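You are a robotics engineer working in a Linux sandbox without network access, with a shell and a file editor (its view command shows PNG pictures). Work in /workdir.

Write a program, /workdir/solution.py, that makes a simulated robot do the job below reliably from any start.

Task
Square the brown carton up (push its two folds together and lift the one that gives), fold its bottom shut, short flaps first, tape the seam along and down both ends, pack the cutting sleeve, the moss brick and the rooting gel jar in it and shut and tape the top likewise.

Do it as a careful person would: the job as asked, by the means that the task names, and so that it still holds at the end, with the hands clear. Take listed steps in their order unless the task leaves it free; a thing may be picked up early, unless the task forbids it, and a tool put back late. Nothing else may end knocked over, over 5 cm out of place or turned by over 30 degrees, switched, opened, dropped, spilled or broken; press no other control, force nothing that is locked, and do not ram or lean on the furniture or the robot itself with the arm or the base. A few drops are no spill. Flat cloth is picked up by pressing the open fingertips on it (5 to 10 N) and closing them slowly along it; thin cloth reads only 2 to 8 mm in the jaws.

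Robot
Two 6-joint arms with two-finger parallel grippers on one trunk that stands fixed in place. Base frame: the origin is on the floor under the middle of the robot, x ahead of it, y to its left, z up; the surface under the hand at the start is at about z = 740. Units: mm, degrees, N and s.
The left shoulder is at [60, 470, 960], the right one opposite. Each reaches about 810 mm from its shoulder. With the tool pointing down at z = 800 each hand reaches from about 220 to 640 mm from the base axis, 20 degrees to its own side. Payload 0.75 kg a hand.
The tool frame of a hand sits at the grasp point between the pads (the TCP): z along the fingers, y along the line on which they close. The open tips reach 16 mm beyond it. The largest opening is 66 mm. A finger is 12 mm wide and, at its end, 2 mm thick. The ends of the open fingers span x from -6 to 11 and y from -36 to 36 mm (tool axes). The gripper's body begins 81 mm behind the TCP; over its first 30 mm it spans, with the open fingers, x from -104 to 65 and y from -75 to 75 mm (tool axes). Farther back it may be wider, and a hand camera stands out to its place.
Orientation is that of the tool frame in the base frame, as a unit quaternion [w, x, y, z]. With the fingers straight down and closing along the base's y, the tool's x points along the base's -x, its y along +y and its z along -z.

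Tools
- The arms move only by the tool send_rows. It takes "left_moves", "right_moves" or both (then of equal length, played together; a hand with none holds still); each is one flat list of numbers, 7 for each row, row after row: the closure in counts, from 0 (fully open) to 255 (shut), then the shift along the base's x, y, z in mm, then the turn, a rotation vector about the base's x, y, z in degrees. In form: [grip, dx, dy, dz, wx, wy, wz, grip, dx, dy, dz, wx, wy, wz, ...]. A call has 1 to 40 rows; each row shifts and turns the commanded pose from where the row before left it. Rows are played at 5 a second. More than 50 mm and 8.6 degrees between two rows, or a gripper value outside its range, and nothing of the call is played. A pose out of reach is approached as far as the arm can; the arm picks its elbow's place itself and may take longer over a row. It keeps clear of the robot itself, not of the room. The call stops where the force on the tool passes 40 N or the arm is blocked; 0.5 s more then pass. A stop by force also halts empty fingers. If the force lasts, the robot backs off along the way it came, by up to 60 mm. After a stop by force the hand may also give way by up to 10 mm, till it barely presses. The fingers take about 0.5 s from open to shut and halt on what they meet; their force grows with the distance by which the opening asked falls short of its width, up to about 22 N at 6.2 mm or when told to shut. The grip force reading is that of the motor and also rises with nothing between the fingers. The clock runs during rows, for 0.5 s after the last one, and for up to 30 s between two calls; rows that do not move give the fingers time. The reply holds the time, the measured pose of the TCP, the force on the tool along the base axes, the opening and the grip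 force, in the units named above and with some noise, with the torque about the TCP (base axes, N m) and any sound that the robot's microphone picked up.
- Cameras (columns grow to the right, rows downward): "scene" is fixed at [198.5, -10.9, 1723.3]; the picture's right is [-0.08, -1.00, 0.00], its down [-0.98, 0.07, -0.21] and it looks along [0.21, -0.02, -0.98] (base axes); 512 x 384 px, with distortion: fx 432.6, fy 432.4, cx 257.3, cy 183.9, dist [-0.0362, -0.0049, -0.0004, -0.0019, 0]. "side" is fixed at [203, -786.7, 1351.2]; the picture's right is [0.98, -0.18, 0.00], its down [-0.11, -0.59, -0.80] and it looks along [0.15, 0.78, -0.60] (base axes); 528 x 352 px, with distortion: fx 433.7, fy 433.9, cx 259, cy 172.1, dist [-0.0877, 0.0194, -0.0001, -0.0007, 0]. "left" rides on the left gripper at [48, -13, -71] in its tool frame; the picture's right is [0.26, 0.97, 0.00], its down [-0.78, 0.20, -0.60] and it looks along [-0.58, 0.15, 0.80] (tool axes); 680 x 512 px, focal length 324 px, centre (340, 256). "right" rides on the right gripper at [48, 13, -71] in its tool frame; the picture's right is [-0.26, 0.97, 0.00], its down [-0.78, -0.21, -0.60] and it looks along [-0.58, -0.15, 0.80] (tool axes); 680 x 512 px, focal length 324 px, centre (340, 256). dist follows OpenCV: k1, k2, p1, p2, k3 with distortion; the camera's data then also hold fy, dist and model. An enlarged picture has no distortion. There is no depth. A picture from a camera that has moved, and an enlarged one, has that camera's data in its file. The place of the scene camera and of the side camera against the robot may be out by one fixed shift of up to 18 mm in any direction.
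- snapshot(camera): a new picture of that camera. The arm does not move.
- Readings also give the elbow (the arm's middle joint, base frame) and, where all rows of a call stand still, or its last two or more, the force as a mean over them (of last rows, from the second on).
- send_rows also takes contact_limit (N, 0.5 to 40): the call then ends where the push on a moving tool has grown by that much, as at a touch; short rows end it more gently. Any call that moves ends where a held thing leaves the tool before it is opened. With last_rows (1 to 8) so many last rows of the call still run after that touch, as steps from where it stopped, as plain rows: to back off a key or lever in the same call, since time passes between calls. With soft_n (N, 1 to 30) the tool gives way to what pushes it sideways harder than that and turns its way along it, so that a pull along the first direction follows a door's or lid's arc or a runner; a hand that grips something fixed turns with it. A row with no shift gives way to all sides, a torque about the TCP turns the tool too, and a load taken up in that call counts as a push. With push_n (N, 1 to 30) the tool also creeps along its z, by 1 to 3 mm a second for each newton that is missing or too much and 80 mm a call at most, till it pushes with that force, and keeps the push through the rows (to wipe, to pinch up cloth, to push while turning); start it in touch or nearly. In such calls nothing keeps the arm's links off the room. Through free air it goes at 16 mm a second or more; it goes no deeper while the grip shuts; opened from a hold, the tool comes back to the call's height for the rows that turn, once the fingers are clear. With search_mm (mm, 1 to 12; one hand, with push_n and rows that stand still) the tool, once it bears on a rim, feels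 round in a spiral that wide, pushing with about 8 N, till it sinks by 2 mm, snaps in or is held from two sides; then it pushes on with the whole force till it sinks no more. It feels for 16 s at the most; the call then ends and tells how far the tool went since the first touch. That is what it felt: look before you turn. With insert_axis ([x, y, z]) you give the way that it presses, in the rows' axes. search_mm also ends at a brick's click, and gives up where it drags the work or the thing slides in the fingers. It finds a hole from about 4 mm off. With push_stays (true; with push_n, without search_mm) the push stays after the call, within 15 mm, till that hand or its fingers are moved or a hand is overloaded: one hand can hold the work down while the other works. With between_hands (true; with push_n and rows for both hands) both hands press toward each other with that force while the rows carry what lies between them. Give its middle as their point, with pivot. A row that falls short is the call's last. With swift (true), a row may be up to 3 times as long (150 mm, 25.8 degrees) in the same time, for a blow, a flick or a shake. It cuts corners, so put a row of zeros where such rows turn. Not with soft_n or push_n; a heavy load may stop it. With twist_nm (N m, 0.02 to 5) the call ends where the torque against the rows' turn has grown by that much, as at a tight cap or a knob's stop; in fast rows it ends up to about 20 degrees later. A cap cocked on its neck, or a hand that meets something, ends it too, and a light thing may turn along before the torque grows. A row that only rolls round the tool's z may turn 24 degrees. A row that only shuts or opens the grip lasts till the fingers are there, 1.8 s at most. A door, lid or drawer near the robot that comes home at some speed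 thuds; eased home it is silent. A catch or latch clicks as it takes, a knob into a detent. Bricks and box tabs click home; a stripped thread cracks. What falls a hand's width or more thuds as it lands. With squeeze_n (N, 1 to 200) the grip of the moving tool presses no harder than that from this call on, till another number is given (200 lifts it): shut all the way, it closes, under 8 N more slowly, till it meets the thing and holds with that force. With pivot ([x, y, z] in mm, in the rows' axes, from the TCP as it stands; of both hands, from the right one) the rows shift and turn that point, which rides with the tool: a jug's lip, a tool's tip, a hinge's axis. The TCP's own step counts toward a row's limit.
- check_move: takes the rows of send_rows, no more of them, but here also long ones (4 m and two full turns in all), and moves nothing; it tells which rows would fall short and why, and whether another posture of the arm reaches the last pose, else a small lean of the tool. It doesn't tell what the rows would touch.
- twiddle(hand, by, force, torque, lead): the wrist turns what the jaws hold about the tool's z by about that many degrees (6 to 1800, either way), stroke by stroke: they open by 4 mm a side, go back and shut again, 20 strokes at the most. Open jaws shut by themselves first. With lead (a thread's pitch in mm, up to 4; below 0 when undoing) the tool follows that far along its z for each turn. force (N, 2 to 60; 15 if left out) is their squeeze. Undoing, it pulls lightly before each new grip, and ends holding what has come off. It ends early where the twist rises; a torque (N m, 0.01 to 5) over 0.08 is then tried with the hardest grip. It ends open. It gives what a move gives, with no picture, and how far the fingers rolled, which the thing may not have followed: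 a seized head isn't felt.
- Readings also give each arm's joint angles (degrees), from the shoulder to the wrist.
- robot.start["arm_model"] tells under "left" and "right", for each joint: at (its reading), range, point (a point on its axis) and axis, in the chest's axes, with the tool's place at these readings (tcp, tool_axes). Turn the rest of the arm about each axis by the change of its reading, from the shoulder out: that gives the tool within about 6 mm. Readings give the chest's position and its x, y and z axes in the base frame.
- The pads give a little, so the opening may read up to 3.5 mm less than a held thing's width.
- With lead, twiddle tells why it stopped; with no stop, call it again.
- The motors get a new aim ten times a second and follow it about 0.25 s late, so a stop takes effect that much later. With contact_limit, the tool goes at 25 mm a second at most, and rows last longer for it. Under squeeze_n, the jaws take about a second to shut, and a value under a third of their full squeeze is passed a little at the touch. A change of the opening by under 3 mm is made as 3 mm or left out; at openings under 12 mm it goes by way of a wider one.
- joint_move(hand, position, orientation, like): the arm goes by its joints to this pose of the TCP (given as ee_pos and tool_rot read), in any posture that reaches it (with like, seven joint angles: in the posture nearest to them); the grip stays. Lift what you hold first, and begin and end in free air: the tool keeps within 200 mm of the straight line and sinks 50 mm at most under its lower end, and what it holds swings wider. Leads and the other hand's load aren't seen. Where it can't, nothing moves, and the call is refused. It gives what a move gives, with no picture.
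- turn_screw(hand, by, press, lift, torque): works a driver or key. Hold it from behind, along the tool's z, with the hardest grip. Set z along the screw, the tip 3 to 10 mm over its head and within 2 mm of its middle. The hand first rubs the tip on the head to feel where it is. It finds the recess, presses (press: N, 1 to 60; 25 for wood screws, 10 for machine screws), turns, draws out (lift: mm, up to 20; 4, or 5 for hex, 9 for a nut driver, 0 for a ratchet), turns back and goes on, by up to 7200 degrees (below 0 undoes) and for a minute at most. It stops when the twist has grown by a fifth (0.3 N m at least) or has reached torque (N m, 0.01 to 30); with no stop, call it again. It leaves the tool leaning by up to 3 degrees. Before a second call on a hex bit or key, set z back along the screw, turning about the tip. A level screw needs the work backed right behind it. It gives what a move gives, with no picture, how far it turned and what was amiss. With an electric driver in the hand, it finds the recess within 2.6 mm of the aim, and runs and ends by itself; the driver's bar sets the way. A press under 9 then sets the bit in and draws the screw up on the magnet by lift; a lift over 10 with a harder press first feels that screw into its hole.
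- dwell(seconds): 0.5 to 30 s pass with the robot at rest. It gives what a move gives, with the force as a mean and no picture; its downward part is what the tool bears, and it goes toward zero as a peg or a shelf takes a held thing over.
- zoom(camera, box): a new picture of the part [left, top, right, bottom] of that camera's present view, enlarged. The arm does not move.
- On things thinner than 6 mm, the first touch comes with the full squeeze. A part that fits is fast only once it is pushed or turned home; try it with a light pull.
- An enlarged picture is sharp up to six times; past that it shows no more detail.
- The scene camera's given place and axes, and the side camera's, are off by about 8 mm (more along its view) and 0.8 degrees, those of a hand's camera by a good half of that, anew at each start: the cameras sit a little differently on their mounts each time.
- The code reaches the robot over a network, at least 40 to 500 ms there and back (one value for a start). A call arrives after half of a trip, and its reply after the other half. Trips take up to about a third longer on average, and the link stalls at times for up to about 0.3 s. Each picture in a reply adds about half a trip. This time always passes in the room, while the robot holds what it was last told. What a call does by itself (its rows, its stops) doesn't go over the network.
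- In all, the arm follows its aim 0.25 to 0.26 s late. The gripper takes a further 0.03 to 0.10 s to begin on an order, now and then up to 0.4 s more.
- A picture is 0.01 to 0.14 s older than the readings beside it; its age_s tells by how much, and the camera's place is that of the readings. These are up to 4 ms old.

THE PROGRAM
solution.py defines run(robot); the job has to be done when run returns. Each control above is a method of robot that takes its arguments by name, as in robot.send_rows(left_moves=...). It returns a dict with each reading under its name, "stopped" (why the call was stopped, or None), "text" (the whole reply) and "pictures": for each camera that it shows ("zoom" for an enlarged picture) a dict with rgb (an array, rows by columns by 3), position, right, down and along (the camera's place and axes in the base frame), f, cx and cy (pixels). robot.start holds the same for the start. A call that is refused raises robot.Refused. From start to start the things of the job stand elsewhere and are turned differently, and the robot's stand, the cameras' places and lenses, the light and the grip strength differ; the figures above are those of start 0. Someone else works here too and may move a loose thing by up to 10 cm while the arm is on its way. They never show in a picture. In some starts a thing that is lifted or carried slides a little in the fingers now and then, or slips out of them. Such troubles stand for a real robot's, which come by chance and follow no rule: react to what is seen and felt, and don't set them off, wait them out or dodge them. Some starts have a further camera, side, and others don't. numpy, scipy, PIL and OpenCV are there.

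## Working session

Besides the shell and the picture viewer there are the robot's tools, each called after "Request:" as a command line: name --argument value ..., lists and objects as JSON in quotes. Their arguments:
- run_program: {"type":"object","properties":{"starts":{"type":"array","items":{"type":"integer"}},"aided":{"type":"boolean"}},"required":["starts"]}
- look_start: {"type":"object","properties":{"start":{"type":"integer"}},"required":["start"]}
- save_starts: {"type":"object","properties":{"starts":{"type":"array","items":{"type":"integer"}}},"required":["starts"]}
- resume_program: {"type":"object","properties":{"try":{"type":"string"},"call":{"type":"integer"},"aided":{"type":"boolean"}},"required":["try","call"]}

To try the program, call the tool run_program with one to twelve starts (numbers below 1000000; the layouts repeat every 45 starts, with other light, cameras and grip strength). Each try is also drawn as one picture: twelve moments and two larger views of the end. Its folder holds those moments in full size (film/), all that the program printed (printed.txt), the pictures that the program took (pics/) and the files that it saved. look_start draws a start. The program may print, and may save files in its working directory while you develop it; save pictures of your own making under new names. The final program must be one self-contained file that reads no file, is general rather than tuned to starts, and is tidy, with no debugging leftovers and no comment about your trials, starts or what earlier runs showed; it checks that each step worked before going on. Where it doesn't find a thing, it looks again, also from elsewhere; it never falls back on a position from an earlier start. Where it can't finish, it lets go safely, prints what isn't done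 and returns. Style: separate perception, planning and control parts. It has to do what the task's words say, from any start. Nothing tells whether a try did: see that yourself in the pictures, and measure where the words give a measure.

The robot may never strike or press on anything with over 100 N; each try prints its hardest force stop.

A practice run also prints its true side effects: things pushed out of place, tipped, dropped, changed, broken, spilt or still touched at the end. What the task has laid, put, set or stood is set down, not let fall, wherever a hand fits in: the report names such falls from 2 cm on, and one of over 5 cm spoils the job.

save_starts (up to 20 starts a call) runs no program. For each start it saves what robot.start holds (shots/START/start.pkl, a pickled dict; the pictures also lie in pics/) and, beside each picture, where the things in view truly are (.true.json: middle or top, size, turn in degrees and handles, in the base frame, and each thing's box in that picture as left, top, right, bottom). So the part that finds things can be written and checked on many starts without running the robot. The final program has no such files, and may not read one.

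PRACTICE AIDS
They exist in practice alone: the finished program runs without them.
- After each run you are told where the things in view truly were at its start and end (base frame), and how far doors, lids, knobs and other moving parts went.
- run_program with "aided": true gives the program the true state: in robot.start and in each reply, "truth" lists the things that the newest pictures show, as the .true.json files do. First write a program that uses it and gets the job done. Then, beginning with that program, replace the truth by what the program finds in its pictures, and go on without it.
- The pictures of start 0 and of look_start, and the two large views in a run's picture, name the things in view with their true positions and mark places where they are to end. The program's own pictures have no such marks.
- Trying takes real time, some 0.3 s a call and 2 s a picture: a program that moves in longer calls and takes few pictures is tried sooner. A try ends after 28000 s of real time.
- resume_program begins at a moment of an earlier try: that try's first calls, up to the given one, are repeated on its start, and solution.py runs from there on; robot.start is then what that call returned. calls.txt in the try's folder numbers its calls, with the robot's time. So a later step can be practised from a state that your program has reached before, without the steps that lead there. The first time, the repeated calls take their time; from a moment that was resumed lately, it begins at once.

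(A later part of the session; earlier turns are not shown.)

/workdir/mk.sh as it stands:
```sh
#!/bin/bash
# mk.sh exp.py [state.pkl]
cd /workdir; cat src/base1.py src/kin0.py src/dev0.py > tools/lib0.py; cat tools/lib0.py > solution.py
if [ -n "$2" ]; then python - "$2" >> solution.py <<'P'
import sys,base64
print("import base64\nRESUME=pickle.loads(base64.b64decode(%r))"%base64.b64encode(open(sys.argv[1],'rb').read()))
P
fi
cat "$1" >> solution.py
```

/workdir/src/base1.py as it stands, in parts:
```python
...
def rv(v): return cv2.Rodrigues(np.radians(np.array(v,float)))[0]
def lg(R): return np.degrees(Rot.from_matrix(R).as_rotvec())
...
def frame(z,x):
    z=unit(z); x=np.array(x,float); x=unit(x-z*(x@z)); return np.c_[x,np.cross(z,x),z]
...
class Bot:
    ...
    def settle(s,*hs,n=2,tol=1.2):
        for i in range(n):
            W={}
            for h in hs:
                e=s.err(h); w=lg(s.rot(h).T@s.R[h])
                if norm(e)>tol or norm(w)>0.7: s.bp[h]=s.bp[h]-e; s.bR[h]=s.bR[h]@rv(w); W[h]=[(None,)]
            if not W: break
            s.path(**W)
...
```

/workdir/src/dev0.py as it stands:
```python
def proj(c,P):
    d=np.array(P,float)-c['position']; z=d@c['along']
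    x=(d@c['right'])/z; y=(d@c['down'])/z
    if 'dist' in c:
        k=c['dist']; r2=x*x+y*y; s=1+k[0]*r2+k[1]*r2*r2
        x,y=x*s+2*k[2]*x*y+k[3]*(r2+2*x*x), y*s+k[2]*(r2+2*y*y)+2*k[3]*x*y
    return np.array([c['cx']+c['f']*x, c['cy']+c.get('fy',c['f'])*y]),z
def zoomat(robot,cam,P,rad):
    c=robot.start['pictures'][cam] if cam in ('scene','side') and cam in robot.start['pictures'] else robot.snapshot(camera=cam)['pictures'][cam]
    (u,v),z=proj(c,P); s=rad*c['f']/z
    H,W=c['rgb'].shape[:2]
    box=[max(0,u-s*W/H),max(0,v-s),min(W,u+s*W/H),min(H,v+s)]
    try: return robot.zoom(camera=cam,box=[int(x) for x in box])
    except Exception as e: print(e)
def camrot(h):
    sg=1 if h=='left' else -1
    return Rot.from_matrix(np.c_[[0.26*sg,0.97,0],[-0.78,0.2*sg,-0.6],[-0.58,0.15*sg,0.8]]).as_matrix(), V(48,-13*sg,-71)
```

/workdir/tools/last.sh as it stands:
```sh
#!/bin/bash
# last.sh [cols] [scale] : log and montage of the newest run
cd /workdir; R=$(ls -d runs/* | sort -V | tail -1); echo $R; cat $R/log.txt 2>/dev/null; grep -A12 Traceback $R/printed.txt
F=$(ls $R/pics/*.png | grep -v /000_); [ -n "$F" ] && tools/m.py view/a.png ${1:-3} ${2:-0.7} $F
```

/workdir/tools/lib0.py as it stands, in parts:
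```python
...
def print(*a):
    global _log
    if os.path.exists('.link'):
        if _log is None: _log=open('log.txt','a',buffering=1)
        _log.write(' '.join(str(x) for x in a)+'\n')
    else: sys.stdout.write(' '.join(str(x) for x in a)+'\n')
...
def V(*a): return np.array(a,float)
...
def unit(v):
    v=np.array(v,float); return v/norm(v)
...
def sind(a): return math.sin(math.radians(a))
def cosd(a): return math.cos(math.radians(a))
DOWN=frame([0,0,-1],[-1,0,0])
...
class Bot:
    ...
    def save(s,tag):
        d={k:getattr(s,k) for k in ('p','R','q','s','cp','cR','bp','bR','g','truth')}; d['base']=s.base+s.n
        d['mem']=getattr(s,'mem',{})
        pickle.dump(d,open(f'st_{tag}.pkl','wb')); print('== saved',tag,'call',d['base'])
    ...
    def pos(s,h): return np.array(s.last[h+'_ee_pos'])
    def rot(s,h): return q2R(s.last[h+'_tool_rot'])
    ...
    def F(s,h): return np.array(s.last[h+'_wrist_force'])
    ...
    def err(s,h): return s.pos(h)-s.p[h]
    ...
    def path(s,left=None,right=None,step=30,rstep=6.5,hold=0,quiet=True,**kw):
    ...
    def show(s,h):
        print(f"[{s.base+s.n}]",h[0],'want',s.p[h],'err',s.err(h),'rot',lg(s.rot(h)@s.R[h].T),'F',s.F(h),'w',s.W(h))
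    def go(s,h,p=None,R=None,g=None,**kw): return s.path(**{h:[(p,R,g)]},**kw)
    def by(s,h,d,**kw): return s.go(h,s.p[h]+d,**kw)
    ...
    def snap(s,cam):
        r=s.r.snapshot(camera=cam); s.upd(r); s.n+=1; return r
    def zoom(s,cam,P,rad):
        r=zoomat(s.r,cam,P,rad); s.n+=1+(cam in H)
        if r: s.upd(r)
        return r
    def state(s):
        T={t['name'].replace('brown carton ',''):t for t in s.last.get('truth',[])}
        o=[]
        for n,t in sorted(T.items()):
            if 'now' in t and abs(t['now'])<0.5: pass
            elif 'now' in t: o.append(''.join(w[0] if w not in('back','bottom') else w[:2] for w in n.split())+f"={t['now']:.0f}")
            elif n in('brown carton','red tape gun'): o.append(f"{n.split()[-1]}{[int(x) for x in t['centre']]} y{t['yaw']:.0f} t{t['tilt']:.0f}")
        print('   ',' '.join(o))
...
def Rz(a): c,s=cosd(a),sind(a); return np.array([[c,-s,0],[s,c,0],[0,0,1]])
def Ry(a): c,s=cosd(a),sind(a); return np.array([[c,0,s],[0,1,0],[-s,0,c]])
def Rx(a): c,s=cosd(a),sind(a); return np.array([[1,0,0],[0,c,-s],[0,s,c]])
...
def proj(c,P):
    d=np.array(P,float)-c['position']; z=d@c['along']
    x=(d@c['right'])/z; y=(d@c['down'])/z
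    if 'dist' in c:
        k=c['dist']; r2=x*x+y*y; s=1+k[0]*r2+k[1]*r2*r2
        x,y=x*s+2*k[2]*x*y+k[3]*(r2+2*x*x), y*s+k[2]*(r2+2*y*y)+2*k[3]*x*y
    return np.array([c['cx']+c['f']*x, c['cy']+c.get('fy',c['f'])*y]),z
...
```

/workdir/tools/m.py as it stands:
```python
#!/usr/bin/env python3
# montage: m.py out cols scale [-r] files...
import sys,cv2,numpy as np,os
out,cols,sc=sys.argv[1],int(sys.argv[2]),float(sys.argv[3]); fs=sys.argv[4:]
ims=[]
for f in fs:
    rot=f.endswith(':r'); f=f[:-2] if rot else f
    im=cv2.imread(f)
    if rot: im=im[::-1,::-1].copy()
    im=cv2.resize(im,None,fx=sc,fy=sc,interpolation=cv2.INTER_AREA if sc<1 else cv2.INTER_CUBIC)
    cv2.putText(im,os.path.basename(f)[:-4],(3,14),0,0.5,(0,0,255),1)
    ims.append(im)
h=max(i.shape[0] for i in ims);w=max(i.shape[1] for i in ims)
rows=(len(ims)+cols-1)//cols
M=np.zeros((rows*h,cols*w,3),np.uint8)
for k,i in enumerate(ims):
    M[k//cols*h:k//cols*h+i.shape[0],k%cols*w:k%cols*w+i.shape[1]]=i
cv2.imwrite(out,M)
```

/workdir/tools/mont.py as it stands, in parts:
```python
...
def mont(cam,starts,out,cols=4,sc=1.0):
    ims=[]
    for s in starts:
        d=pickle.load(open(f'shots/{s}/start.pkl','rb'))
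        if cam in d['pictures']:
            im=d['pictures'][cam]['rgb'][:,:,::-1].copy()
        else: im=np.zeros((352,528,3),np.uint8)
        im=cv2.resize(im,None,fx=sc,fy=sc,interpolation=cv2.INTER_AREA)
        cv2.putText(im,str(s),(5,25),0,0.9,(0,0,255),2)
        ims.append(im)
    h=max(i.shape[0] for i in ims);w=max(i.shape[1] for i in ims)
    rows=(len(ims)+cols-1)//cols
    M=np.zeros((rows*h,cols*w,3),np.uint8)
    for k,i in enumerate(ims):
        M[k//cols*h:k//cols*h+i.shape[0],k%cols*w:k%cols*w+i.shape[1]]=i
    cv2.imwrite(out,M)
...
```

```bash
cd /workdir && tools/last.sh 3 0.8
```

```text
runs/023_start43
    baw=168 carton[431, -144, 742] y-90 t0 lw=12 gun[470, -560, 769] y0 t0
    baw=166 carton[431, -144, 742] y-90 t0 lw=14 gun[470, -560, 769] y0 t0
[441.9 -32.  749.8]
[13] l want [430.  -21.1 741.7] err [11.4  0.2 19.6] rot [-0.9 -2.4 -0.2] F [ 4.2  3.3 10.3] w 4.9
    baw=163 carton[442, -140, 745] y-92 t2 lw=17 gun[470, -560, 769] y0 t0
22 22.0 tip [ 3.3  2.9 -3.1] err [  3.8 -17.1  -1.9] [ -1.  -13.6  -3.2] L [442.8 -31.5 750.3] [2. 4. 9.]
    baw=158 carton[442, -140, 745] y-93 t2 ftf=1 lw=22 gun[470, -560, 769] y0 t0
30 30.2 tip [ 4.2  2.1 -3.4] err [  4.5 -17.4  -0.3] [ -1.5 -13.5  -1. ] L [443.5 -30.8 750.1] [1.3 5.4 8.8]
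    baw=150 carton[443, -140, 745] y-93 t2 ftf=1 lw=30 gun[470, -560, 769] y0 t0
40 36.6 tip [ 1.8 11.9  0.2] err [  2.2 -10.4  -3. ] [-0.1 -7.3 -5.8] L [444.3 -31.  751.2] [-0.4  8.4 10.3]
    baw=143 carton[443, -133, 742] y-93 t0 ftf=1 lw=37 gun[470, -560, 769] y0 t0
55 51.9 tip [4.4 9.8 0.1] err [  4.7 -10.9   0.3] [ 0.1 -7.3 -2.1] L [446.5 -29.9 753.1] [-0.5 11.5 11.7]
    baw=128 carton[445, -135, 742] y-94 t0 ftf=1 lw=52 gun[470, -560, 769] y0 t0
70 68.2 tip [6.4 7.3 0.6] err [ 6.3 -8.7  4.9] [-0.1 -6.9  1.7] L [448.3 -28.5 754. ] [1.4 8.7 5.6]
    baw=112 carton[446, -138, 742] y-94 t0 ftf=1 lw=68 gun[470, -560, 769] y0 t0
80 80.4 tip [6.2 4.6 0.9] err [ 5.9 -5.7  8.3] [-5.8 -7.   8. ] L [448.5 -28.2 753.3] [1.8 8.3 9.1]
    baw=100 carton[445, -141, 742] y-94 t0 ftf=1 lw=80 gun[470, -560, 769] y0 t0
90 93.6 tip [ 6.6 -0.4  1.1] err [ 6.2 -2.1  9.2] [-4.5 -5.6  9.1] L [445.5 -29.7 752. ] [1.9 4.8 4.4]
    baw=86 carton[442, -146, 742] y-94 t0 ftf=1 lw=94 gun[470, -560, 769] y0 t0
== saved up call 20
90 91.8 tip [ 5.1 -2.1  1.3] err [ 4.9 -1.8  5. ] [9.1 1.5 3.7]
85 85.1 tip [ 3.4 -2.   1.4] err [ 3.4 -1.9  2.1] [7.  2.3 1.9]
80 78.5 tip [ 2.1 -2.1  1.2] err [ 2.3 -1.9 -1.6] [ 9.1  1.8 -1.1]
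70 68.3 tip [ 1.  -1.   1.9] err [ 1.2 -1.1 -1.7] [10.9  1.4 -1.9]
60 43.0 tip [ 3.  29.7 29.9] err [ 3.  -0.9  0.2] [4.1 1.5 0.7]
50 36.6 tip [ 2.9 19.1 28.2] err [ 2.9 -0.9  0.7] [ 0.5 -0.2  2.2]
40 36.6 tip [ 1.4  1.  10.9] err [ 1.4 -0.4  1.8] [2.3 0.  4.1]
    baw=143 carton[442, -145, 742] y-94 t0 ftf=1 lw=37 gun[470, -560, 769] y0 t0
    baw=143 carton[442, -145, 742] y-94 t0 ftf=1 lw=37 gun[470, -560, 769] y0 t0
    baw=144 carton[442, -145, 742] y-94 t0 ftf=1 lw=36 gun[470, -560, 769] y0 t0
```

View /workdir/view/a.png

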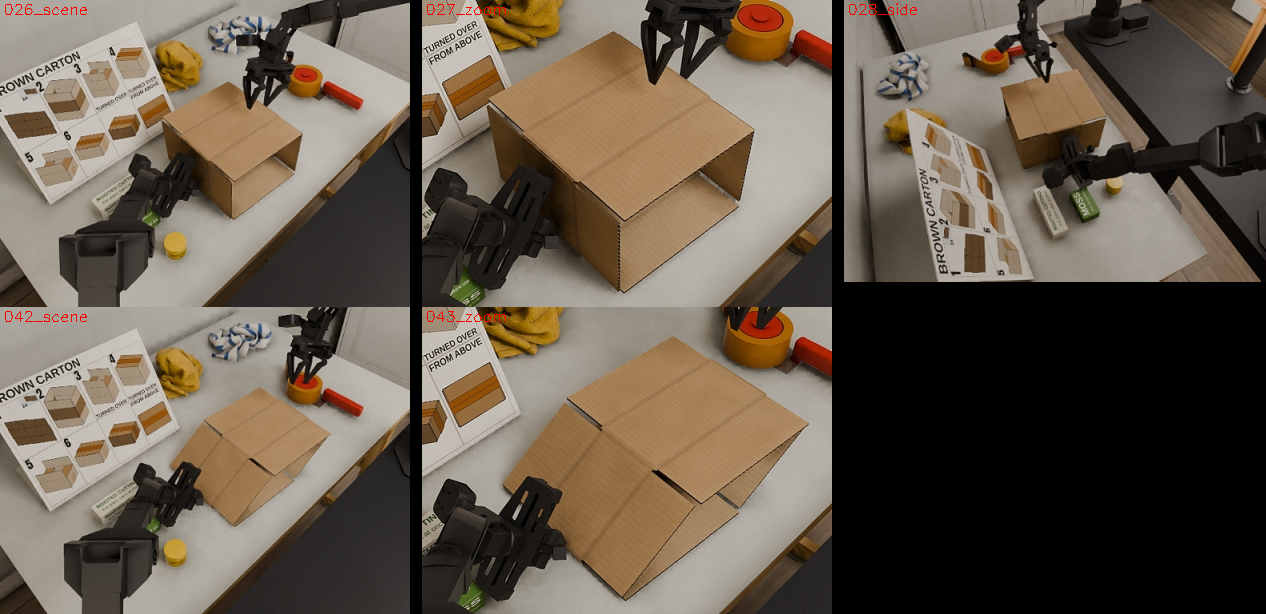

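```bash
cd /workdir && cat > exp/e11.py <<'E'
def run(robot):
    b=Bot(robot); b.state()
    T={'left':V(0,0,16),'right':V(0,-33,16)}
    RR=b.R['right']
    def tip(h): return b.pos(h)+b.rot(h)@T[h]
    def th(): return b.truth['left wall']['now']
    c=np.array(b.truth['brown carton']['centre']); B=V(c[0]-6,c[1]-110,743.5); A=B+[0,220,0]
    def C(a): return B+V(0,-150*cosd(a),150*sind(a))
    def goal(a,pre): return C(a)+unit(A-C(a))*pre+[0,-4,2]-RR@T['right']
    b.path(left=[(b.p['left']+[0,0,70],),(b.p['left']+[0,100,220],)]); b.state()
    # near finger on top wall
    T['right']=V(0,33,16)
    R2=DOWN
    tp=b.p['right']+RR@V(0,-33,16)
    b.go('right',tp-Rx(-25)@RR@V(0,-33,16)+[0,0,-8],Rx(-25)@RR,step=8,rstep=3); b.state(); b.show('right')
    b.snap('scene')
    RR=b.R['right']; off=b.pos('right')-C(th()); print(off)
    for a in (100,110,120,130,140,150):
        b.go('right',C(a)+off+[0,0,-8],step=8); print(a,th(),'tip',b.pos('right')-C(th())-off,'err',b.err('right'),b.F('right')); b.state()
    b.snap('scene')
    for a in (140,130,120,110,100,90,80):
        b.go('right',C(a)+off+[0,0,3],step=8); print(a,th(),'tip',b.pos('right')-C(th())-off,'err',b.err('right'),b.F('right'))
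    b.by('right',[0,-30,60]); b.state()
    for i in range(2): b.last=robot.dwell(seconds=20); b.n+=1; b.state()
    b.save('sq')
    b.zoom('scene',[430,-150,800],200)
E
./mk.sh exp/e11.py runs/023_start43/st_up.pkl
```

```text
(no output)
```

Request:
resume_program --try "023_start43" --call 20 --aided true

```text
start 43: the program ran to its end; ended at 94 s after 22 calls; force stops 0; side effects: none; picture: runs/024_start43/film.png
truly, at the start (base frame, mm): brown carton middle [430.0, -145.0, 742.0], turned -90.0 degrees; cutting sleeve middle [560.0, 120.0, 759.0], turned -90.0 degrees; brown carton inside top [385.0, -145.0, 818.0], turned -90.0 degrees; moss brick middle [460.0, 120.0, 756.0], turned -90.0 degrees; rooting gel jar middle [360.0, 120.0, 760.0], turned -90.0 degrees; brown carton front bottom flap middle [341.0, -145.0, 742.0], turned to 0.0 degrees (shut 90.0, open 0.0); brown carton left bottom flap middle [345.0, -110.0, 748.0], turned to 0.0 degrees (shut 90.0, open 0.0); brown carton back bottom flap middle [341.0, -295.0, 751.0], turned to 0.0 degrees (shut 90.0, open 0.0); brown carton left wall middle [430.0, -110.0, 748.0], turned to 2.0 degrees (shut 90.0, open 0.0); brown carton back wall middle [430.0, -295.0, 751.0], turned to 178.0 degrees (shut 90.0, open 0.0); brown carton front top flap middle [519.0, -145.0, 742.0], turned to 0.0 degrees (shut 90.0, open 0.0); brown carton left top flap middle [515.0, -110.0, 748.0], turned to 0.0 degrees (shut 90.0, open 0.0); brown carton back top flap middle [519.0, -295.0, 751.0], turned to 0.0 degrees (shut 90.0, open 0.0); red tape gun middle [470.0, -560.0, 769.0], turned 0.0 degrees
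truly, at the end (base frame, mm): brown carton middle [438.0, -145.0, 742.0], turned -94.0 degrees; cutting sleeve middle [560.0, 120.0, 759.0], turned -90.0 degrees; brown carton inside top [393.0, -142.0, 818.0], turned -94.0 degrees; moss brick middle [465.0, 140.0, 756.0], turned -91.0 degrees; rooting gel jar middle [360.0, 120.0, 760.0], turned -90.0 degrees; brown carton back wall middle [436.0, -167.0, 894.0], turned to 98.6 degrees (shut 90.0, open 0.0); brown carton back top flap middle [525.0, -174.0, 894.0], turned to 0.0 degrees (shut 90.0, open 0.0); brown carton right wall middle [429.0, -268.0, 818.0], turned to 81.4 degrees (shut 90.0, open 0.0); brown carton back bottom flap middle [347.0, -161.0, 894.0], turned to 0.0 degrees (shut 90.0, open 0.0); brown carton right top flap middle [514.0, -274.0, 817.0], turned to -0.0 degrees (shut 90.0, open 0.0); brown carton right bottom flap middle [344.0, -262.0, 817.0], turned to 0.0 degrees (shut 90.0, open 0.0); brown carton left wall middle [445.0, -45.0, 818.0], turned to 81.4 degrees (shut 90.0, open 0.0); brown carton left bottom flap middle [360.0, -39.0, 818.0], turned to 0.1 degrees (shut 90.0, open 0.0); brown carton left top flap middle [530.0, -51.0, 818.0], turned to 0.1 degrees (shut 90.0, open 0.0); brown carton front top flap middle [526.0, -151.0, 742.0], turned to 0.6 degrees (shut 90.0, open 0.0); brown carton front bottom flap middle [349.0, -139.0, 742.0], turned to 0.0 degrees (shut 90.0, open 0.0)
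truly, parts that move: brown carton front bottom flap turns from 90 (shut) to 0 (open) degrees: 0 at the start, 0 to 0 on the way, 0 at the end; brown carton left bottom flap turns from 90 (shut) to 0 (open) degrees: 0 at the start, 0 to 0.1 on the way, 0.1 at the end; brown carton back bottom flap turns from 90 (shut) to 0 (open) degrees: 0 at the start, 0 to 0 on the way, 0 at the end; brown carton left wall turns from 90 (shut) to 0 (open) degrees: 2 at the start, 2 to 135 on the way, 81.4 at the end; brown carton back wall turns from 90 (shut) to 0 (open) degrees: 178 at the start, 45 to 178 on the way, 98.6 at the end; brown carton front top flap turns from 90 (shut) to 0 (open) degrees: 0 at the start, 0 to 0.6 on the way, 0.6 at the end; brown carton left top flap turns from 90 (shut) to 0 (open) degrees: 0 at the start, 0 to 0.1 on the way, 0.1 at the end; brown carton back top flap turns from 90 (shut) to 0 (open) degrees: 0 at the start, 0 to 0 on the way, 0 at the end
```

```bash
cd /workdir && tools/last.sh 4 0.7
```

```text
runs/024_start43
    baw=86 carton[442, -146, 742] y-94 t0 ftf=1 lw=94
    baw=85 carton[440, -146, 742] y-93 t0 ftf=1 lw=95
    baw=84 carton[440, -146, 742] y-93 t0 ftf=1 lw=96
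[22] r want [ 431.  -210.1  893.4] err [ 5.2  3.9 18.6] rot [ 1.9 -1.7 -0.2] F [-6.5 -4.8 14.1] w 66.0
[ 0.2 35.2 19.2]
100 100.4 tip [0.8 0.8 0.9] err [0.8 1.8 8.8] [-9.5 -6.7  6.6]
    baw=80 carton[440, -146, 742] y-93 t0 ftf=1 lw=100
110 110.6 tip [2.4 0.6 0.9] err [2.4 2.  8.3] [-6.5 -4.7  5.5]
    baw=69 carton[440, -146, 742] y-93 t0 ftf=1 lw=111
120 120.4 tip [3.3 0.4 0.8] err [3.3 1.3 8.3] [-6.7 -4.8  4.1]
    baw=60 carton[440, -146, 742] y-93 t0 ftf=1 lw=120
130 132.2 tip [ 2.7 -4.2  1.2] err [2.7 0.1 5.4] [-8.  -6.5  2.1]
    baw=48 carton[438, -151, 742] y-93 t0 ftf=1 lw=132
140 135.0 tip [7.9 6.8 0.2] err [ 7.9 -2.1 17.9] [ -9.5 -13.5  14.2]
    baw=45 carton[443, -141, 742] y-94 t0 ftf=1 lw=135
150 135.0 tip [13.3 20.9  0.5] err [13.3 -3.  39.6] [-14.6 -19.9  28.5]
    baw=45 carton[449, -127, 742] y-94 t0 ftf=1 lw=135
140 135.0 tip [ 3.5 10.3  1.1] err [3.5 1.4 7.8] [ 8.6 10.6  0.9]
130 128.4 tip [2.  2.8 1.2] err [ 2.  -0.5  0.9] [ 8.2  9.3 -1.4]
120 118.6 tip [1.6 3.2 1.4] err [1.6 0.  0.2] [8.8 8.9 0.2]
110 108.8 tip [1.3 3.3 1.6] err [ 1.3  0.3 -0.4] [ 9.8  7.2 -0.6]
100 97.7 tip [2.3 5.4 1.6] err [ 2.3 -0.5 -0.4] [9.2 6.4 0.9]
90 89.1 tip [1.8 0.7 2. ] err [ 1.8 -1.7 -1. ] [8.7 5.9 0.1]
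80 81.4 tip [ 2.  -4.4  1.5] err [ 2.  -0.8 -0.9] [9.7 5.4 0. ]
    baw=99 carton[438, -145, 742] y-94 t0 ftf=1 lw=81 rw=81
    baw=99 carton[438, -145, 742] y-94 t0 ftf=1 lw=81 rw=81
    baw=99 carton[438, -145, 742] y-94 t0 ftf=1 lw=81 rw=81
== saved sq call 40
```

View /workdir/view/a.png

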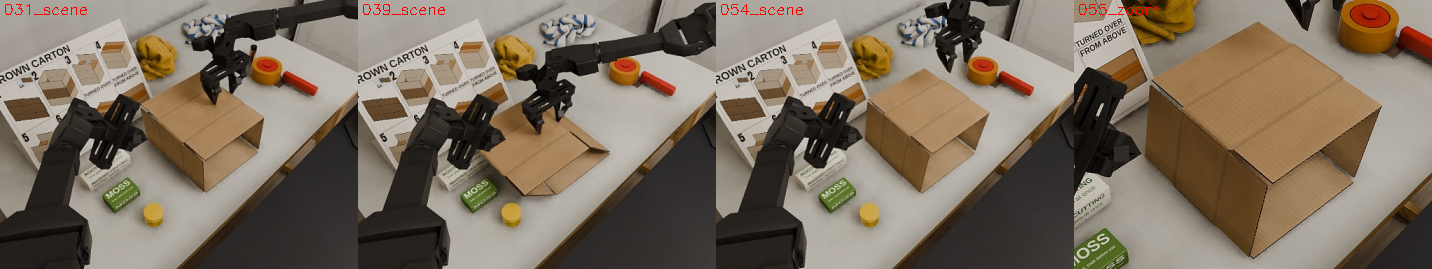

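```bash
cd /workdir
cat > exp/e12.py <<'E'
def T(b,n,k='centre'): return np.array(b.truth[n][k])
def run(robot):
    b=Bot(robot); b.snap('scene'); b.state()
    cl,cr=T(b,'left bottom flap'),T(b,'right bottom flap')
    ax=unit(T(b,'left top flap')-cl); up=unit(T(b,'left bottom flap','axis')); up*=np.sign(up[2])
    n=np.cross(up,ax); print(cl,cr,ax,up,n)
    R0=frame(ax*sind(65)-up*cosd(65),-up)
    P={'left':cl-ax*12+up*25,'right':cr-ax*12+up*25}
    b.path(left=[(P['left']+[-90,40,170],DOWN,0),(P['left']-R0[:,2]*70,R0,0)],right=[(P['right']+[-90,-20,170],DOWN,0),(P['right']-R0[:,2]*70,R0,0)],quiet=False)
    b.path(**{h:[(P[h],R0)] for h in H},step=15); b.settle(*H)
    b.path(**{h:[(None,None,255)] for h in H},hold=4,quiet=False); b.state()
    b.snap('scene'); b.snap('left')
    M0=(P['left']+P['right'])/2; F0=np.c_[ax,unit(cl-cr-ax*((cl-cr)@ax)),up]; F0=frame(np.cross(ax,cl-cr),ax)
    F1=Ry(90); M1=V(400+25,-110,740+127+89+12)
    def pose(F,M): return {h:[(M+F@F0.T@(P[h]-M0),F@F0.T@R0)] for h in H}
    w=lg(F1@F0.T)
    W={h:[] for h in H}
    for t in np.linspace(0,1,11)[1:]:
        F=rv(w*t)@F0; M=M0+(M1-M0)*t
        low=min((M+F@V(228,0,z))[2] for z in (-102,52)); M[2]+=max(0,755-low)
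        for h in H: W[h]+=pose(F,M)[h]
    b.path(**W,step=20,quiet=False); b.state(); b.snap('scene')
    b.path(**pose(F1,M1+[0,0,-2]),step=6,quiet=False); b.state()
    b.path(**{h:[(None,None,0)] for h in H},hold=3)
    b.path(**{h:[(b.p[h]+[0,0,70],)] for h in H}); b.snap('scene'); b.state()
    b.save('stand'); b.snap('side')
    for n in b.truth: print(n,b.truth[n].get('centre'),b.truth[n].get('pivot'))
E
./mk.sh exp/e12.py runs/024_start43/st_sq.pkl
```

```text
(no output)
```

Request:
resume_program --try "024_start43" --call 40 --aided true

```text
start 43: the program crashed; ended at 104 s after 8 calls; force stops 0; side effects: swap carton left bottom is still touched; swap carton right bottom is still touched; picture: runs/025_start43/film.png
truly, at the start (base frame, mm): brown carton middle [430.0, -145.0, 742.0], turned -90.0 degrees; cutting sleeve middle [560.0, 120.0, 759.0], turned -90.0 degrees; brown carton inside top [385.0, -145.0, 818.0], turned -90.0 degrees; moss brick middle [460.0, 120.0, 756.0], turned -90.0 degrees; rooting gel jar middle [360.0, 120.0, 760.0], turned -90.0 degrees; brown carton front bottom flap middle [341.0, -145.0, 742.0], turned to 0.0 degrees (shut 90.0, open 0.0); brown carton left bottom flap middle [345.0, -110.0, 748.0], turned to 0.0 degrees (shut 90.0, open 0.0); brown carton back bottom flap middle [341.0, -295.0, 751.0], turned to 0.0 degrees (shut 90.0, open 0.0); brown carton left wall middle [430.0, -110.0, 748.0], turned to 2.0 degrees (shut 90.0, open 0.0); brown carton back wall middle [430.0, -295.0, 751.0], turned to 178.0 degrees (shut 90.0, open 0.0); brown carton front top flap middle [519.0, -145.0, 742.0], turned to 0.0 degrees (shut 90.0, open 0.0); brown carton left top flap middle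 [515.0, -110.0, 748.0], turned to 0.0 degrees (shut 90.0, open 0.0); brown carton back top flap middle [519.0, -295.0, 751.0], turned to 0.0 degrees (shut 90.0, open 0.0); red tape gun middle [470.0, -560.0, 769.0], turned 0.0 degrees
truly, at the end (base frame, mm): brown carton middle [450.0, -141.0, 742.0], turned -93.0 degrees; cutting sleeve middle [560.0, 120.0, 759.0], turned -90.0 degrees; brown carton inside top [405.0, -139.0, 819.0], turned -93.0 degrees; moss brick middle [465.0, 140.0, 756.0], turned -91.0 degrees; rooting gel jar middle [360.0, 120.0, 760.0], turned -90.0 degrees; brown carton left bottom flap middle [369.0, -36.0, 818.0], turned to 0.6 degrees (shut 90.0, open 0.0); brown carton right bottom flap middle [359.0, -259.0, 817.0], turned to 1.1 degrees (shut 90.0, open 0.0); brown carton right wall middle [443.0, -264.0, 818.0], turned to 81.7 degrees (shut 90.0, open 0.0); brown carton left wall middle [454.0, -40.0, 819.0], turned to 81.7 degrees (shut 90.0, open 0.0); brown carton back bottom flap middle [359.0, -158.0, 894.0], turned to 0.0 degrees (shut 90.0, open 0.0); brown carton front bottom flap middle [361.0, -137.0, 742.0], turned to 0.1 degrees (shut 90.0, open 0.0); brown carton back wall middle [448.0, -163.0, 894.0], turned to 98.3 degrees (shut 90.0, open 0.0); brown carton right top flap middle [528.0, -268.0, 818.0], turned to -0.0 degrees (shut 90.0, open 0.0); brown carton left top flap middle [539.0, -44.0, 819.0], turned to 0.1 degrees (shut 90.0, open 0.0); brown carton back top flap middle [537.0, -167.0, 894.0], turned to 0.0 degrees (shut 90.0, open 0.0); brown carton front top flap middle [538.0, -145.0, 743.0], turned to 0.6 degrees (shut 90.0, open 0.0)
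truly, parts that move: brown carton front bottom flap turns from 90 (shut) to 0 (open) degrees: 0 at the start, 0 to 0.1 on the way, 0.1 at the end; brown carton left bottom flap turns from 90 (shut) to 0 (open) degrees: 0 at the start, 0 to 0.6 on the way, 0.6 at the end; brown carton back bottom flap turns from 90 (shut) to 0 (open) degrees: 0 at the start, 0 to 0 on the way, 0 at the end; brown carton left wall turns from 90 (shut) to 0 (open) degrees: 2 at the start, 2 to 135 on the way, 81.7 at the end; brown carton back wall turns from 90 (shut) to 0 (open) degrees: 178 at the start, 45 to 178 on the way, 98.3 at the end; brown carton front top flap turns from 90 (shut) to 0 (open) degrees: 0 at the start, 0 to 0.6 on the way, 0.6 at the end; brown carton left top flap turns from 90 (shut) to 0 (open) degrees: 0 at the start, 0 to 0.1 on the way, 0.1 at the end; brown carton back top flap turns from 90 (shut) to 0 (open) degrees: 0 at the start, 0 to 0 on the way, 0 at the end
Traceback (most recent call last):
  File "solution.py", line 198, in run
    b.path(**W,step=20,quiet=False); b.state(); b.snap('scene')
    ~~~~~~^^^^^^^^^^^^^^^^^^^^^^^^^
  File "solution.py", line 82, in path
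    rr={h:s.aim(h,p+d*k/n,rv(w*k/n)@R) for h,(p,R,d,w,g0,g) in seg.items()}
          ~~~~~^^^^^^^^^^^^^^^^^^^^^^^
  File "solution.py", line 64, in aim
    if q is None: raise RuntimeError(f'unreachable {h} {p}')
                  ^^^^^^^^^^^^^^^^^^^^^^^^^^^^^^^^^^^^^^^^^^
RuntimeError: unreachable left [390.3 -17.8 992.4]
```

```bash
cd /workdir && tools/last.sh 3 0.7
```

```text
runs/025_start43
    baw=99 carton[438, -145, 742] y-94 t0 ftf=1 lw=81 gun[470, -560, 769] y0 t0 rw=81
[360. -39. 818.] [ 344. -262.  817.] [ 1.  -0.1  0. ] [-0.  -0.1  1. ] [0.1 1.  0.2]
[42] l want [284.2 -41.9 872. ] err [-1.5  0.9 -2.1] rot [-0.2  0.2  0.2] F [-0.2  7.6  1.8] w 66.0
[42] r want [ 268.2 -264.9  871. ] err [ 2.7 -0.8  0.5] rot [ 0.5  0.3 -0.4] F [0.2 1.5 3.4] w 66.0
!! limit right [ 319.1 -264.9  847.6] [  69.    18.4  148.7 -105.    61.3  176. ]
!! limit right [ 331.8 -264.9  841.7] [  65.9   20.3  147.6 -108.5   60.9  177. ]
!! limit right [ 331.8 -264.9  841.7] [  65.1   21.9  147.  -110.1   61.5  178.6]
!! limit right [ 331.8 -264.9  841.7] [  65.    23.   147.6 -111.8   62.2  180.6]
!! limit right [ 331.8 -264.9  841.7] [  65.    23.   147.6 -111.8   62.2  180.6]
[46] l want [347.8 -41.9 842.7] err [-0.2  1.3 -0.4] rot [0.1 0.4 0.1] F [  0.9 -11.2   0.2] w 3.1
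[46] r want [ 331.8 -264.9  841.7] err [1.9 2.8 3.6] rot [-0.7 -0.   0.1] F [-1.4 -2.6  4.3] w 2.7
    baw=98 carton[450, -141, 742] y-93 t0 ftf=1 lbof=1 lw=82 gun[470, -560, 769] y0 t0 rbof=1 rw=82
Traceback (most recent call last):
  File "solution.py", line 198, in run
    b.path(**W,step=20,quiet=False); b.state(); b.snap('scene')
    ~~~~~~^^^^^^^^^^^^^^^^^^^^^^^^^
  File "solution.py", line 82, in path
    rr={h:s.aim(h,p+d*k/n,rv(w*k/n)@R) for h,(p,R,d,w,g0,g) in seg.items()}
          ~~~~~^^^^^^^^^^^^^^^^^^^^^^^
  File "solution.py", line 64, in aim
    if q is None: raise RuntimeError(f'unreachable {h} {p}')
```

View /workdir/view/a.png

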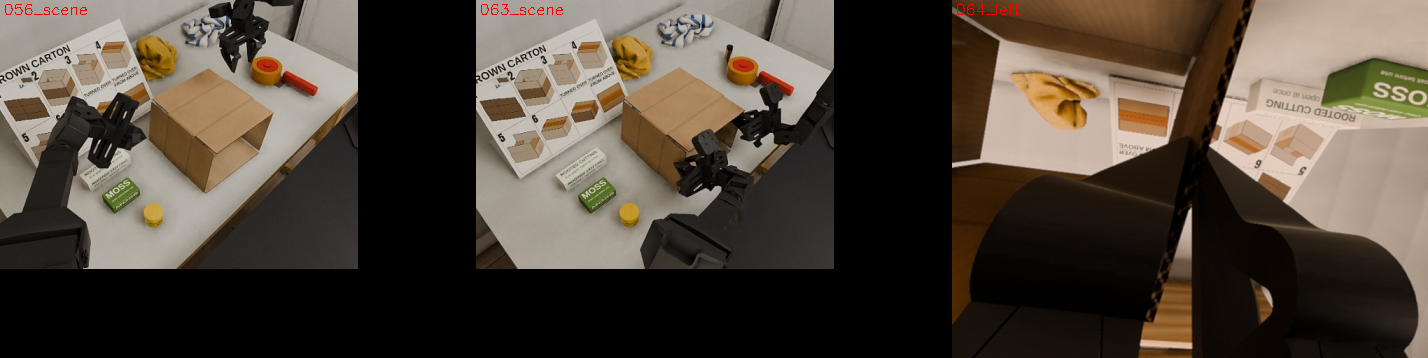

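```bash
cd /workdir && cat > /tmp/a.py <<'E'
import sys; sys.path.insert(0,'/workdir/tools')
from lib0 import *
import glob
tiles=[]
S=0.2
def px(P): P=np.atleast_2d(P); return np.c_[(450-P[:,1])*S,(900-P[:,0])*S].astype(np.int32)
for s in range(45):
    st=pickle.load(open(f'shots/{s}/start.pkl','rb')); T={}
    for f in glob.glob(f'shots/{s}/pics/*.true.json'):
        for t in json.load(open(f))['things']: T[t['name']]=t
    Wd,Hd=int(1250*S),int(850*S)
    u,v=np.meshgrid(np.arange(Wd),np.arange(Hd)); P=np.stack([900-v/S,450-u/S,np.full(u.shape,740.)],-1)
    c=st['pictures']['scene']; d=P-c['position']; z=d@c['along']; x=d@c['right']/z; y=d@c['down']/z; k=c['dist']; r2=x*x+y*y; q=1+k[0]*r2+k[1]*r2*r2
    im=cv2.remap(c['rgb'][:,:,::-1].copy(),(c['cx']+c['f']*x*q).astype('f'),(c['cy']+c['f']*y*q).astype('f'),cv2.INTER_LINEAR)
    for n,t in T.items():
        if 'size' not in t or 'inside' in n: continue
        R=Rz(t['yaw'])[:2,:2]; a,b=t['size'][0]/2,t['size'][1]/2; o=np.array(t['centre'][:2])
        if n=='brown carton': o=o+R@[75,0]; a,b=185,127
        cv2.polylines(im,[px(o+np.array([[a,b],[a,-b],[-a,-b],[-a,b]])@R.T)],True,(255,0,255),1)
    cv2.polylines(im,[px(np.array([[305,60],[455,60],[455,-160],[305,-160]]))],True,(255,255,0),1)
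    cv2.putText(im,str(s),(2,12),0,0.5,(0,0,255),1)
    tiles.append(im)
tiles+=[tiles[0]*0]*3
cv2.imwrite('view/a.png',np.vstack([np.hstack(tiles[i:i+6]) for i in range(0,48,6)]))
E
python /tmp/a.py
```

```text
(no output)
```

View /workdir/view/a.png

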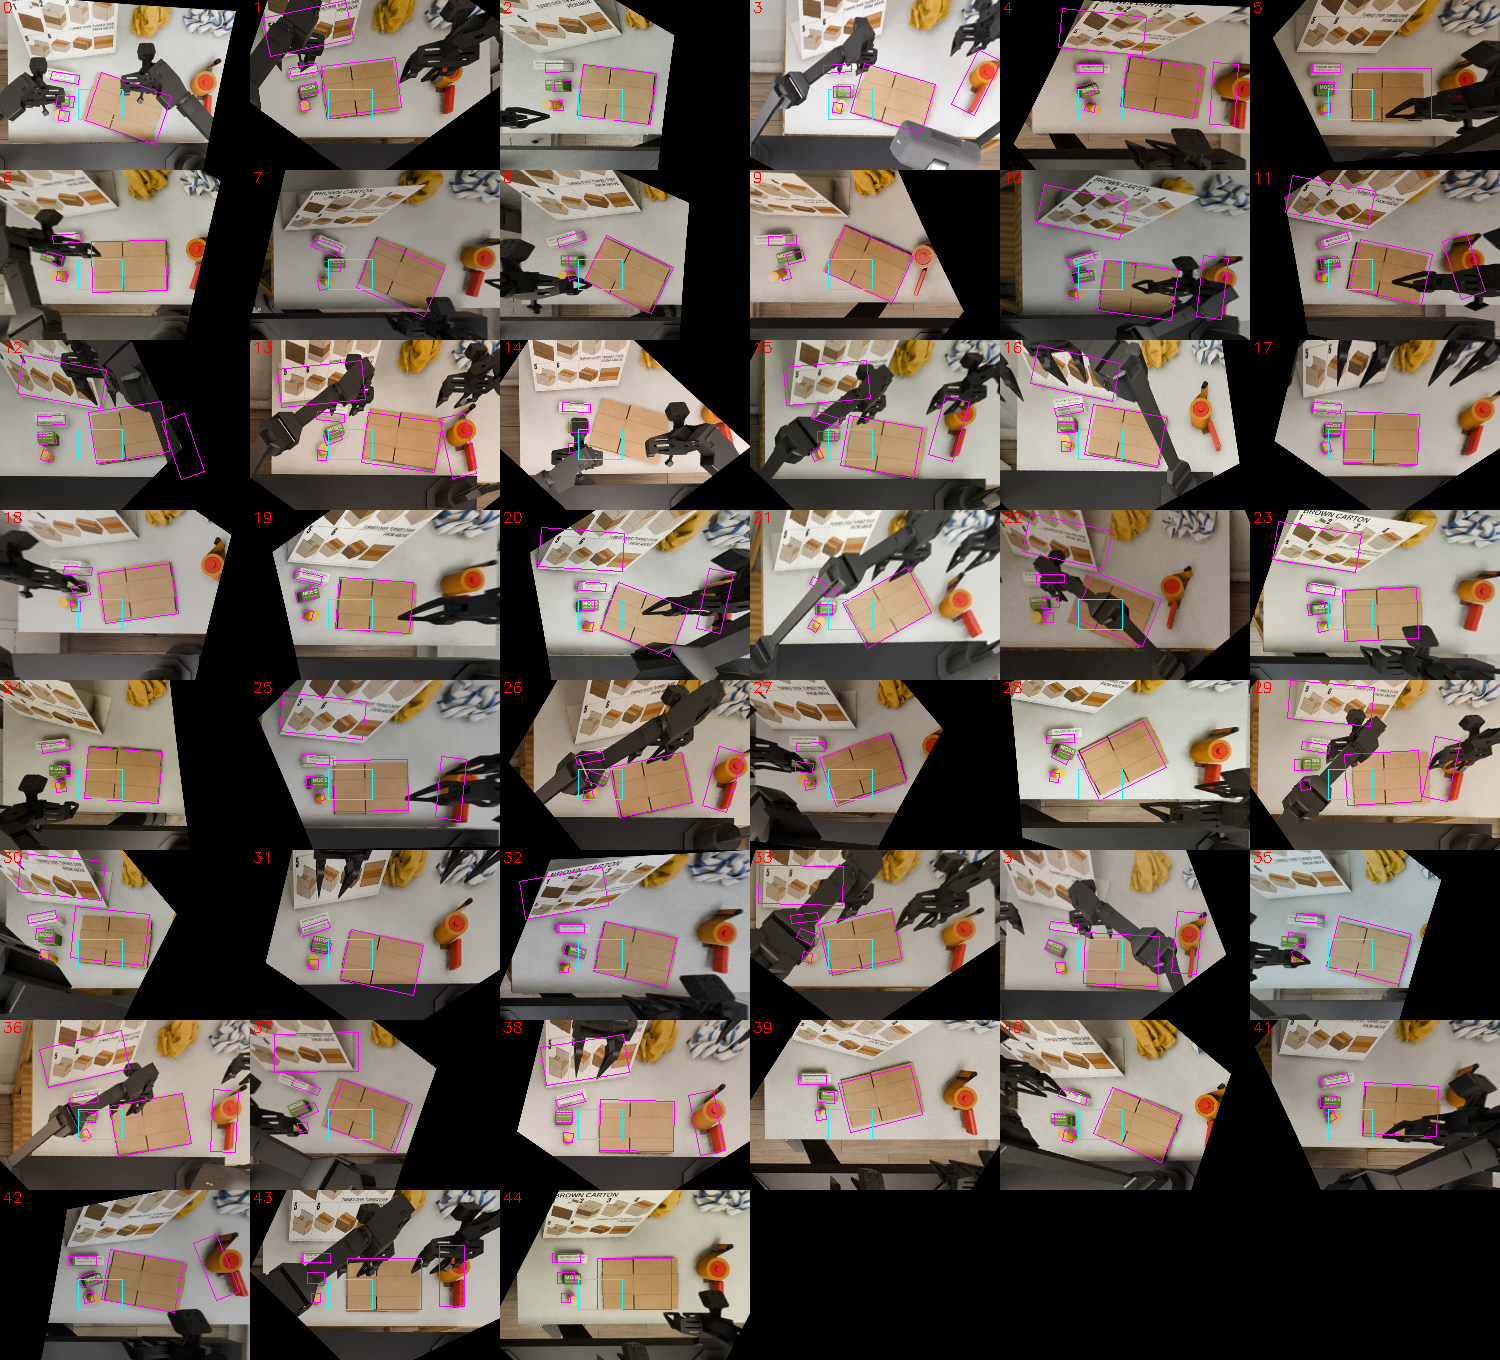

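```bash
cd /workdir && cat > exp/e12.py <<'E'
def T(b,n,k='centre'): return np.array(b.truth[n][k])
SG={'left':1,'right':-1}
def run(robot):
    b=Bot(robot); b.snap('scene'); b.state()
    cl,cr=T(b,'left wall'),T(b,'right wall')
    ax=unit(T(b,'left top flap')-cl); F0=frame(np.cross(ax,cl-cr),ax); M0=(cl+cr)/2
    def pose(F,M,gap):
        W={}
        for h,s in SG.items():
            R=F@frame([0,-s*cosd(20),-sind(20)],[0,0,-1]); W[h]=[(M+F@V(0,s*(113+gap),0)-R[:,2]*16,R,0)]
        return W
    W=pose(F0,M0+[0,0,120],40); b.path(**W,quiet=False)
    b.path(**pose(F0,M0,20)); b.settle(*H)
    b.path(**pose(F0,M0,-12),step=6,quiet=False); b.state()
    b.snap('scene')
    F1=Ry(90); M1=V(390,-70,740+127)
    w=lg(F1@F0.T)
    W={h:[] for h in H}
    for t in np.linspace(0,1,11):
        F=rv(w*t)@F0; M=M0+(M1-M0)*t
        low=min((M+F@V(x,0,z))[2] for z in (-77,77) for x in (-127,127)); M[2]+=max(0,755-low)
        for h in H: W[h]+=pose(F,M,-12)[h]
    b.path(**W,step=20,quiet=False); b.state(); b.snap('scene')
    b.path(**pose(F1,M1+[0,0,-2],-12),step=6,quiet=False); b.state()
    b.path(**pose(F1,M1+[0,0,-2],30),step=6)
    b.path(**pose(F1,M1+[0,0,100],60)); b.snap('scene'); b.state()
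    b.save('stand'); b.snap('side')
    for n in b.truth: print(n,b.truth[n].get('centre'),b.truth[n].get('pivot'))
E
./mk.sh exp/e12.py runs/024_start43/st_sq.pkl
```

```text
(no output)
```

Request:
resume_program --try "024_start43" --call 40 --aided true

```text
start 43: the program ran to its end; ended at 113 s after 14 calls; force stops 0; side effects: none; picture: runs/026_start43/film.png
truly, at the start (base frame, mm): brown carton middle [430.0, -145.0, 742.0], turned -90.0 degrees; cutting sleeve middle [560.0, 120.0, 759.0], turned -90.0 degrees; brown carton inside top [385.0, -145.0, 818.0], turned -90.0 degrees; moss brick middle [460.0, 120.0, 756.0], turned -90.0 degrees; rooting gel jar middle [360.0, 120.0, 760.0], turned -90.0 degrees; brown carton front bottom flap middle [341.0, -145.0, 742.0], turned to 0.0 degrees (shut 90.0, open 0.0); brown carton left bottom flap middle [345.0, -110.0, 748.0], turned to 0.0 degrees (shut 90.0, open 0.0); brown carton back bottom flap middle [341.0, -295.0, 751.0], turned to 0.0 degrees (shut 90.0, open 0.0); brown carton left wall middle [430.0, -110.0, 748.0], turned to 2.0 degrees (shut 90.0, open 0.0); brown carton back wall middle [430.0, -295.0, 751.0], turned to 178.0 degrees (shut 90.0, open 0.0); brown carton front top flap middle [519.0, -145.0, 742.0], turned to 0.0 degrees (shut 90.0, open 0.0); brown carton left top flap middle [515.0, -110.0, 748.0], turned to 0.0 degrees (shut 90.0, open 0.0); brown carton back top flap middle [519.0, -295.0, 751.0], turned to 0.0 degrees (shut 90.0, open 0.0); red tape gun middle [470.0, -560.0, 769.0], turned 0.0 degrees
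truly, at the end (base frame, mm): brown carton middle [400.0, -58.0, 742.0], turned -89.0 degrees; cutting sleeve middle [560.0, 120.0, 759.0], turned -90.0 degrees; moss brick middle [465.0, 140.0, 756.0], turned -91.0 degrees; rooting gel jar middle [360.0, 120.0, 760.0], turned -90.0 degrees; brown carton right wall middle [402.0, -180.0, 818.0], turned to 82.5 degrees (shut 90.0, open 0.0); brown carton left wall middle [398.0, 44.0, 818.0], turned to 82.5 degrees (shut 90.0, open 0.0); brown carton right bottom flap middle [317.0, -181.0, 818.0], turned to 0.0 degrees (shut 90.0, open 0.0); brown carton left top flap middle [483.0, 45.0, 818.0], turned to 0.1 degrees (shut 90.0, open 0.0); brown carton left bottom flap middle [313.0, 43.0, 818.0], turned to 0.1 degrees (shut 90.0, open 0.0); brown carton right top flap middle [487.0, -178.0, 818.0], turned to -0.0 degrees (shut 90.0, open 0.0); brown carton back wall middle [400.0, -78.0, 894.0], turned to 97.5 degrees (shut 90.0, open 0.0); brown carton back bottom flap middle [311.0, -79.0, 894.0], turned to 0.0 degrees (shut 90.0, open 0.0); brown carton back top flap middle [489.0, -76.0, 894.0], turned to 0.0 degrees (shut 90.0, open 0.0); brown carton front top flap middle [489.0, -57.0, 742.0], turned to 0.5 degrees (shut 90.0, open 0.0); brown carton front bottom flap middle [311.0, -60.0, 742.0], turned to 0.0 degrees (shut 90.0, open 0.0); red tape gun middle [470.0, -560.0, 769.0], turned 0.0 degrees
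truly, parts that move: brown carton front bottom flap turns from 90 (shut) to 0 (open) degrees: 0 at the start, 0 to 0 on the way, 0 at the end; brown carton left bottom flap turns from 90 (shut) to 0 (open) degrees: 0 at the start, 0 to 0.1 on the way, 0.1 at the end; brown carton back bottom flap turns from 90 (shut) to 0 (open) degrees: 0 at the start, 0 to 0 on the way, 0 at the end; brown carton left wall turns from 90 (shut) to 0 (open) degrees: 2 at the start, 2 to 82.5 on the way, 82.5 at the end; brown carton back wall turns from 90 (shut) to 0 (open) degrees: 178 at the start, 97.5 to 178 on the way, 97.5 at the end; brown carton front top flap turns from 90 (shut) to 0 (open) degrees: 0 at the start, 0 to 0.6 on the way, 0.5 at the end; brown carton left top flap turns from 90 (shut) to 0 (open) degrees: 0 at the start, 0 to 0.1 on the way, 0.1 at the end; brown carton back top flap turns from 90 (shut) to 0 (open) degrees: 0 at the start, 0 to 0 on the way, 0 at the end
```

```bash
cd /workdir && tools/last.sh 3 0.7
```

```text
runs/026_start43
    baw=99 carton[438, -145, 742] y-94 t0 ftf=1 lw=81 rw=81
[42] l want [448.8  11.1 943.5] err [-1.5  1.7 -2.3] rot [-0.   0.2  0.2] F [-8.3  4.4  1.3] w 66.0
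[42] r want [ 425.2 -324.1  943.5] err [ 1.9 -0.9  0.8] rot [-0.2  0.3 -0.2] F [-7.6  2.1  1.6] w 66.0
[46] l want [445.2 -40.8 823.5] err [1.4 2.4 1.6] rot [ 0.3  0.3 -0.1] F [-8.6  7.9  4.3] w 66.0
[46] r want [ 428.8 -272.2  823.5] err [-2.6 -2.6 -1.4] rot [-0.2  0.5 -0.1] F [-6.6 -2.2  3.3] w 66.0
    baw=121 carton[437, -139, 768] y-95 t14 ftf=1 lw=59 rw=59
[48] l want [395.5  46.  882. ] err [8.6 5.8 6.4] rot [-0.9 -0.   1. ] F [2.7 4.3 5.4] w 65.1
[48] r want [ 395.5 -186.   882. ] err [ 1.  -6.9  2.7] rot [ 0.7 -0.4 -0.7] F [ -7.1 -11.2   6.8] w 65.9
    baw=111 carton[402, -70, 779] y-87 t20 ftf=1 lw=69 rw=69
[50] l want [395.5  46.  865. ] err [ 9.7  8.4 10.9] rot [-1.2  0.3  0.9] F [-7.4 15.  11.2] w 64.0
[50] r want [ 395.5 -186.   865. ] err [ 3.2 -9.6  2.7] rot [ 0.7  0.1 -1.1] F [ -7.9 -17.9   8.7] w 65.9
    baw=106 carton[404, -70, 771] y-87 t15 ftf=1 lw=74 rw=74
    baw=98 carton[400, -58, 742] y-89 t0 ftf=0 lw=82 rw=82
== saved stand call 53
brown carton [400.0, -58.0, 742.0] None
cutting sleeve [560.0, 120.0, 759.0] None
inside None None
moss brick [465.0, 140.0, 756.0] None
rooting gel jar [360.0, 120.0, 760.0] None
front bottom flap [311.0, -60.0, 742.0] [349.0, -59.0, 742.0]
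left bottom flap [313.0, 43.0, 818.0] [351.0, 43.0, 818.0]
back bottom flap [311.0, -79.0, 894.0] [349.0, -78.0, 894.0]
left wall [398.0, 44.0, 818.0] [398.0, 32.0, 892.0]
back wall [400.0, -78.0, 894.0] [402.0, -188.0, 892.0]
front top flap [489.0, -57.0, 742.0] [450.0, -57.0, 742.0]
left top flap [483.0, 45.0, 818.0] [445.0, 45.0, 818.0]
back top flap [489.0, -76.0, 894.0] [451.0, -77.0, 894.0]
red tape gun [470.0, -560.0, 769.0] None
carton leaflet [760.0, 50.0, 873.0] None
yellow t-shirt [858.0, -326.0, 772.0] None
right top flap [487.0, -178.0, 818.0] [448.0, -179.0, 818.0]
right bottom flap [317.0, -181.0, 818.0] [355.0, -180.0, 818.0]
right wall [402.0, -180.0, 818.0] [402.0, -168.0, 743.0]
```

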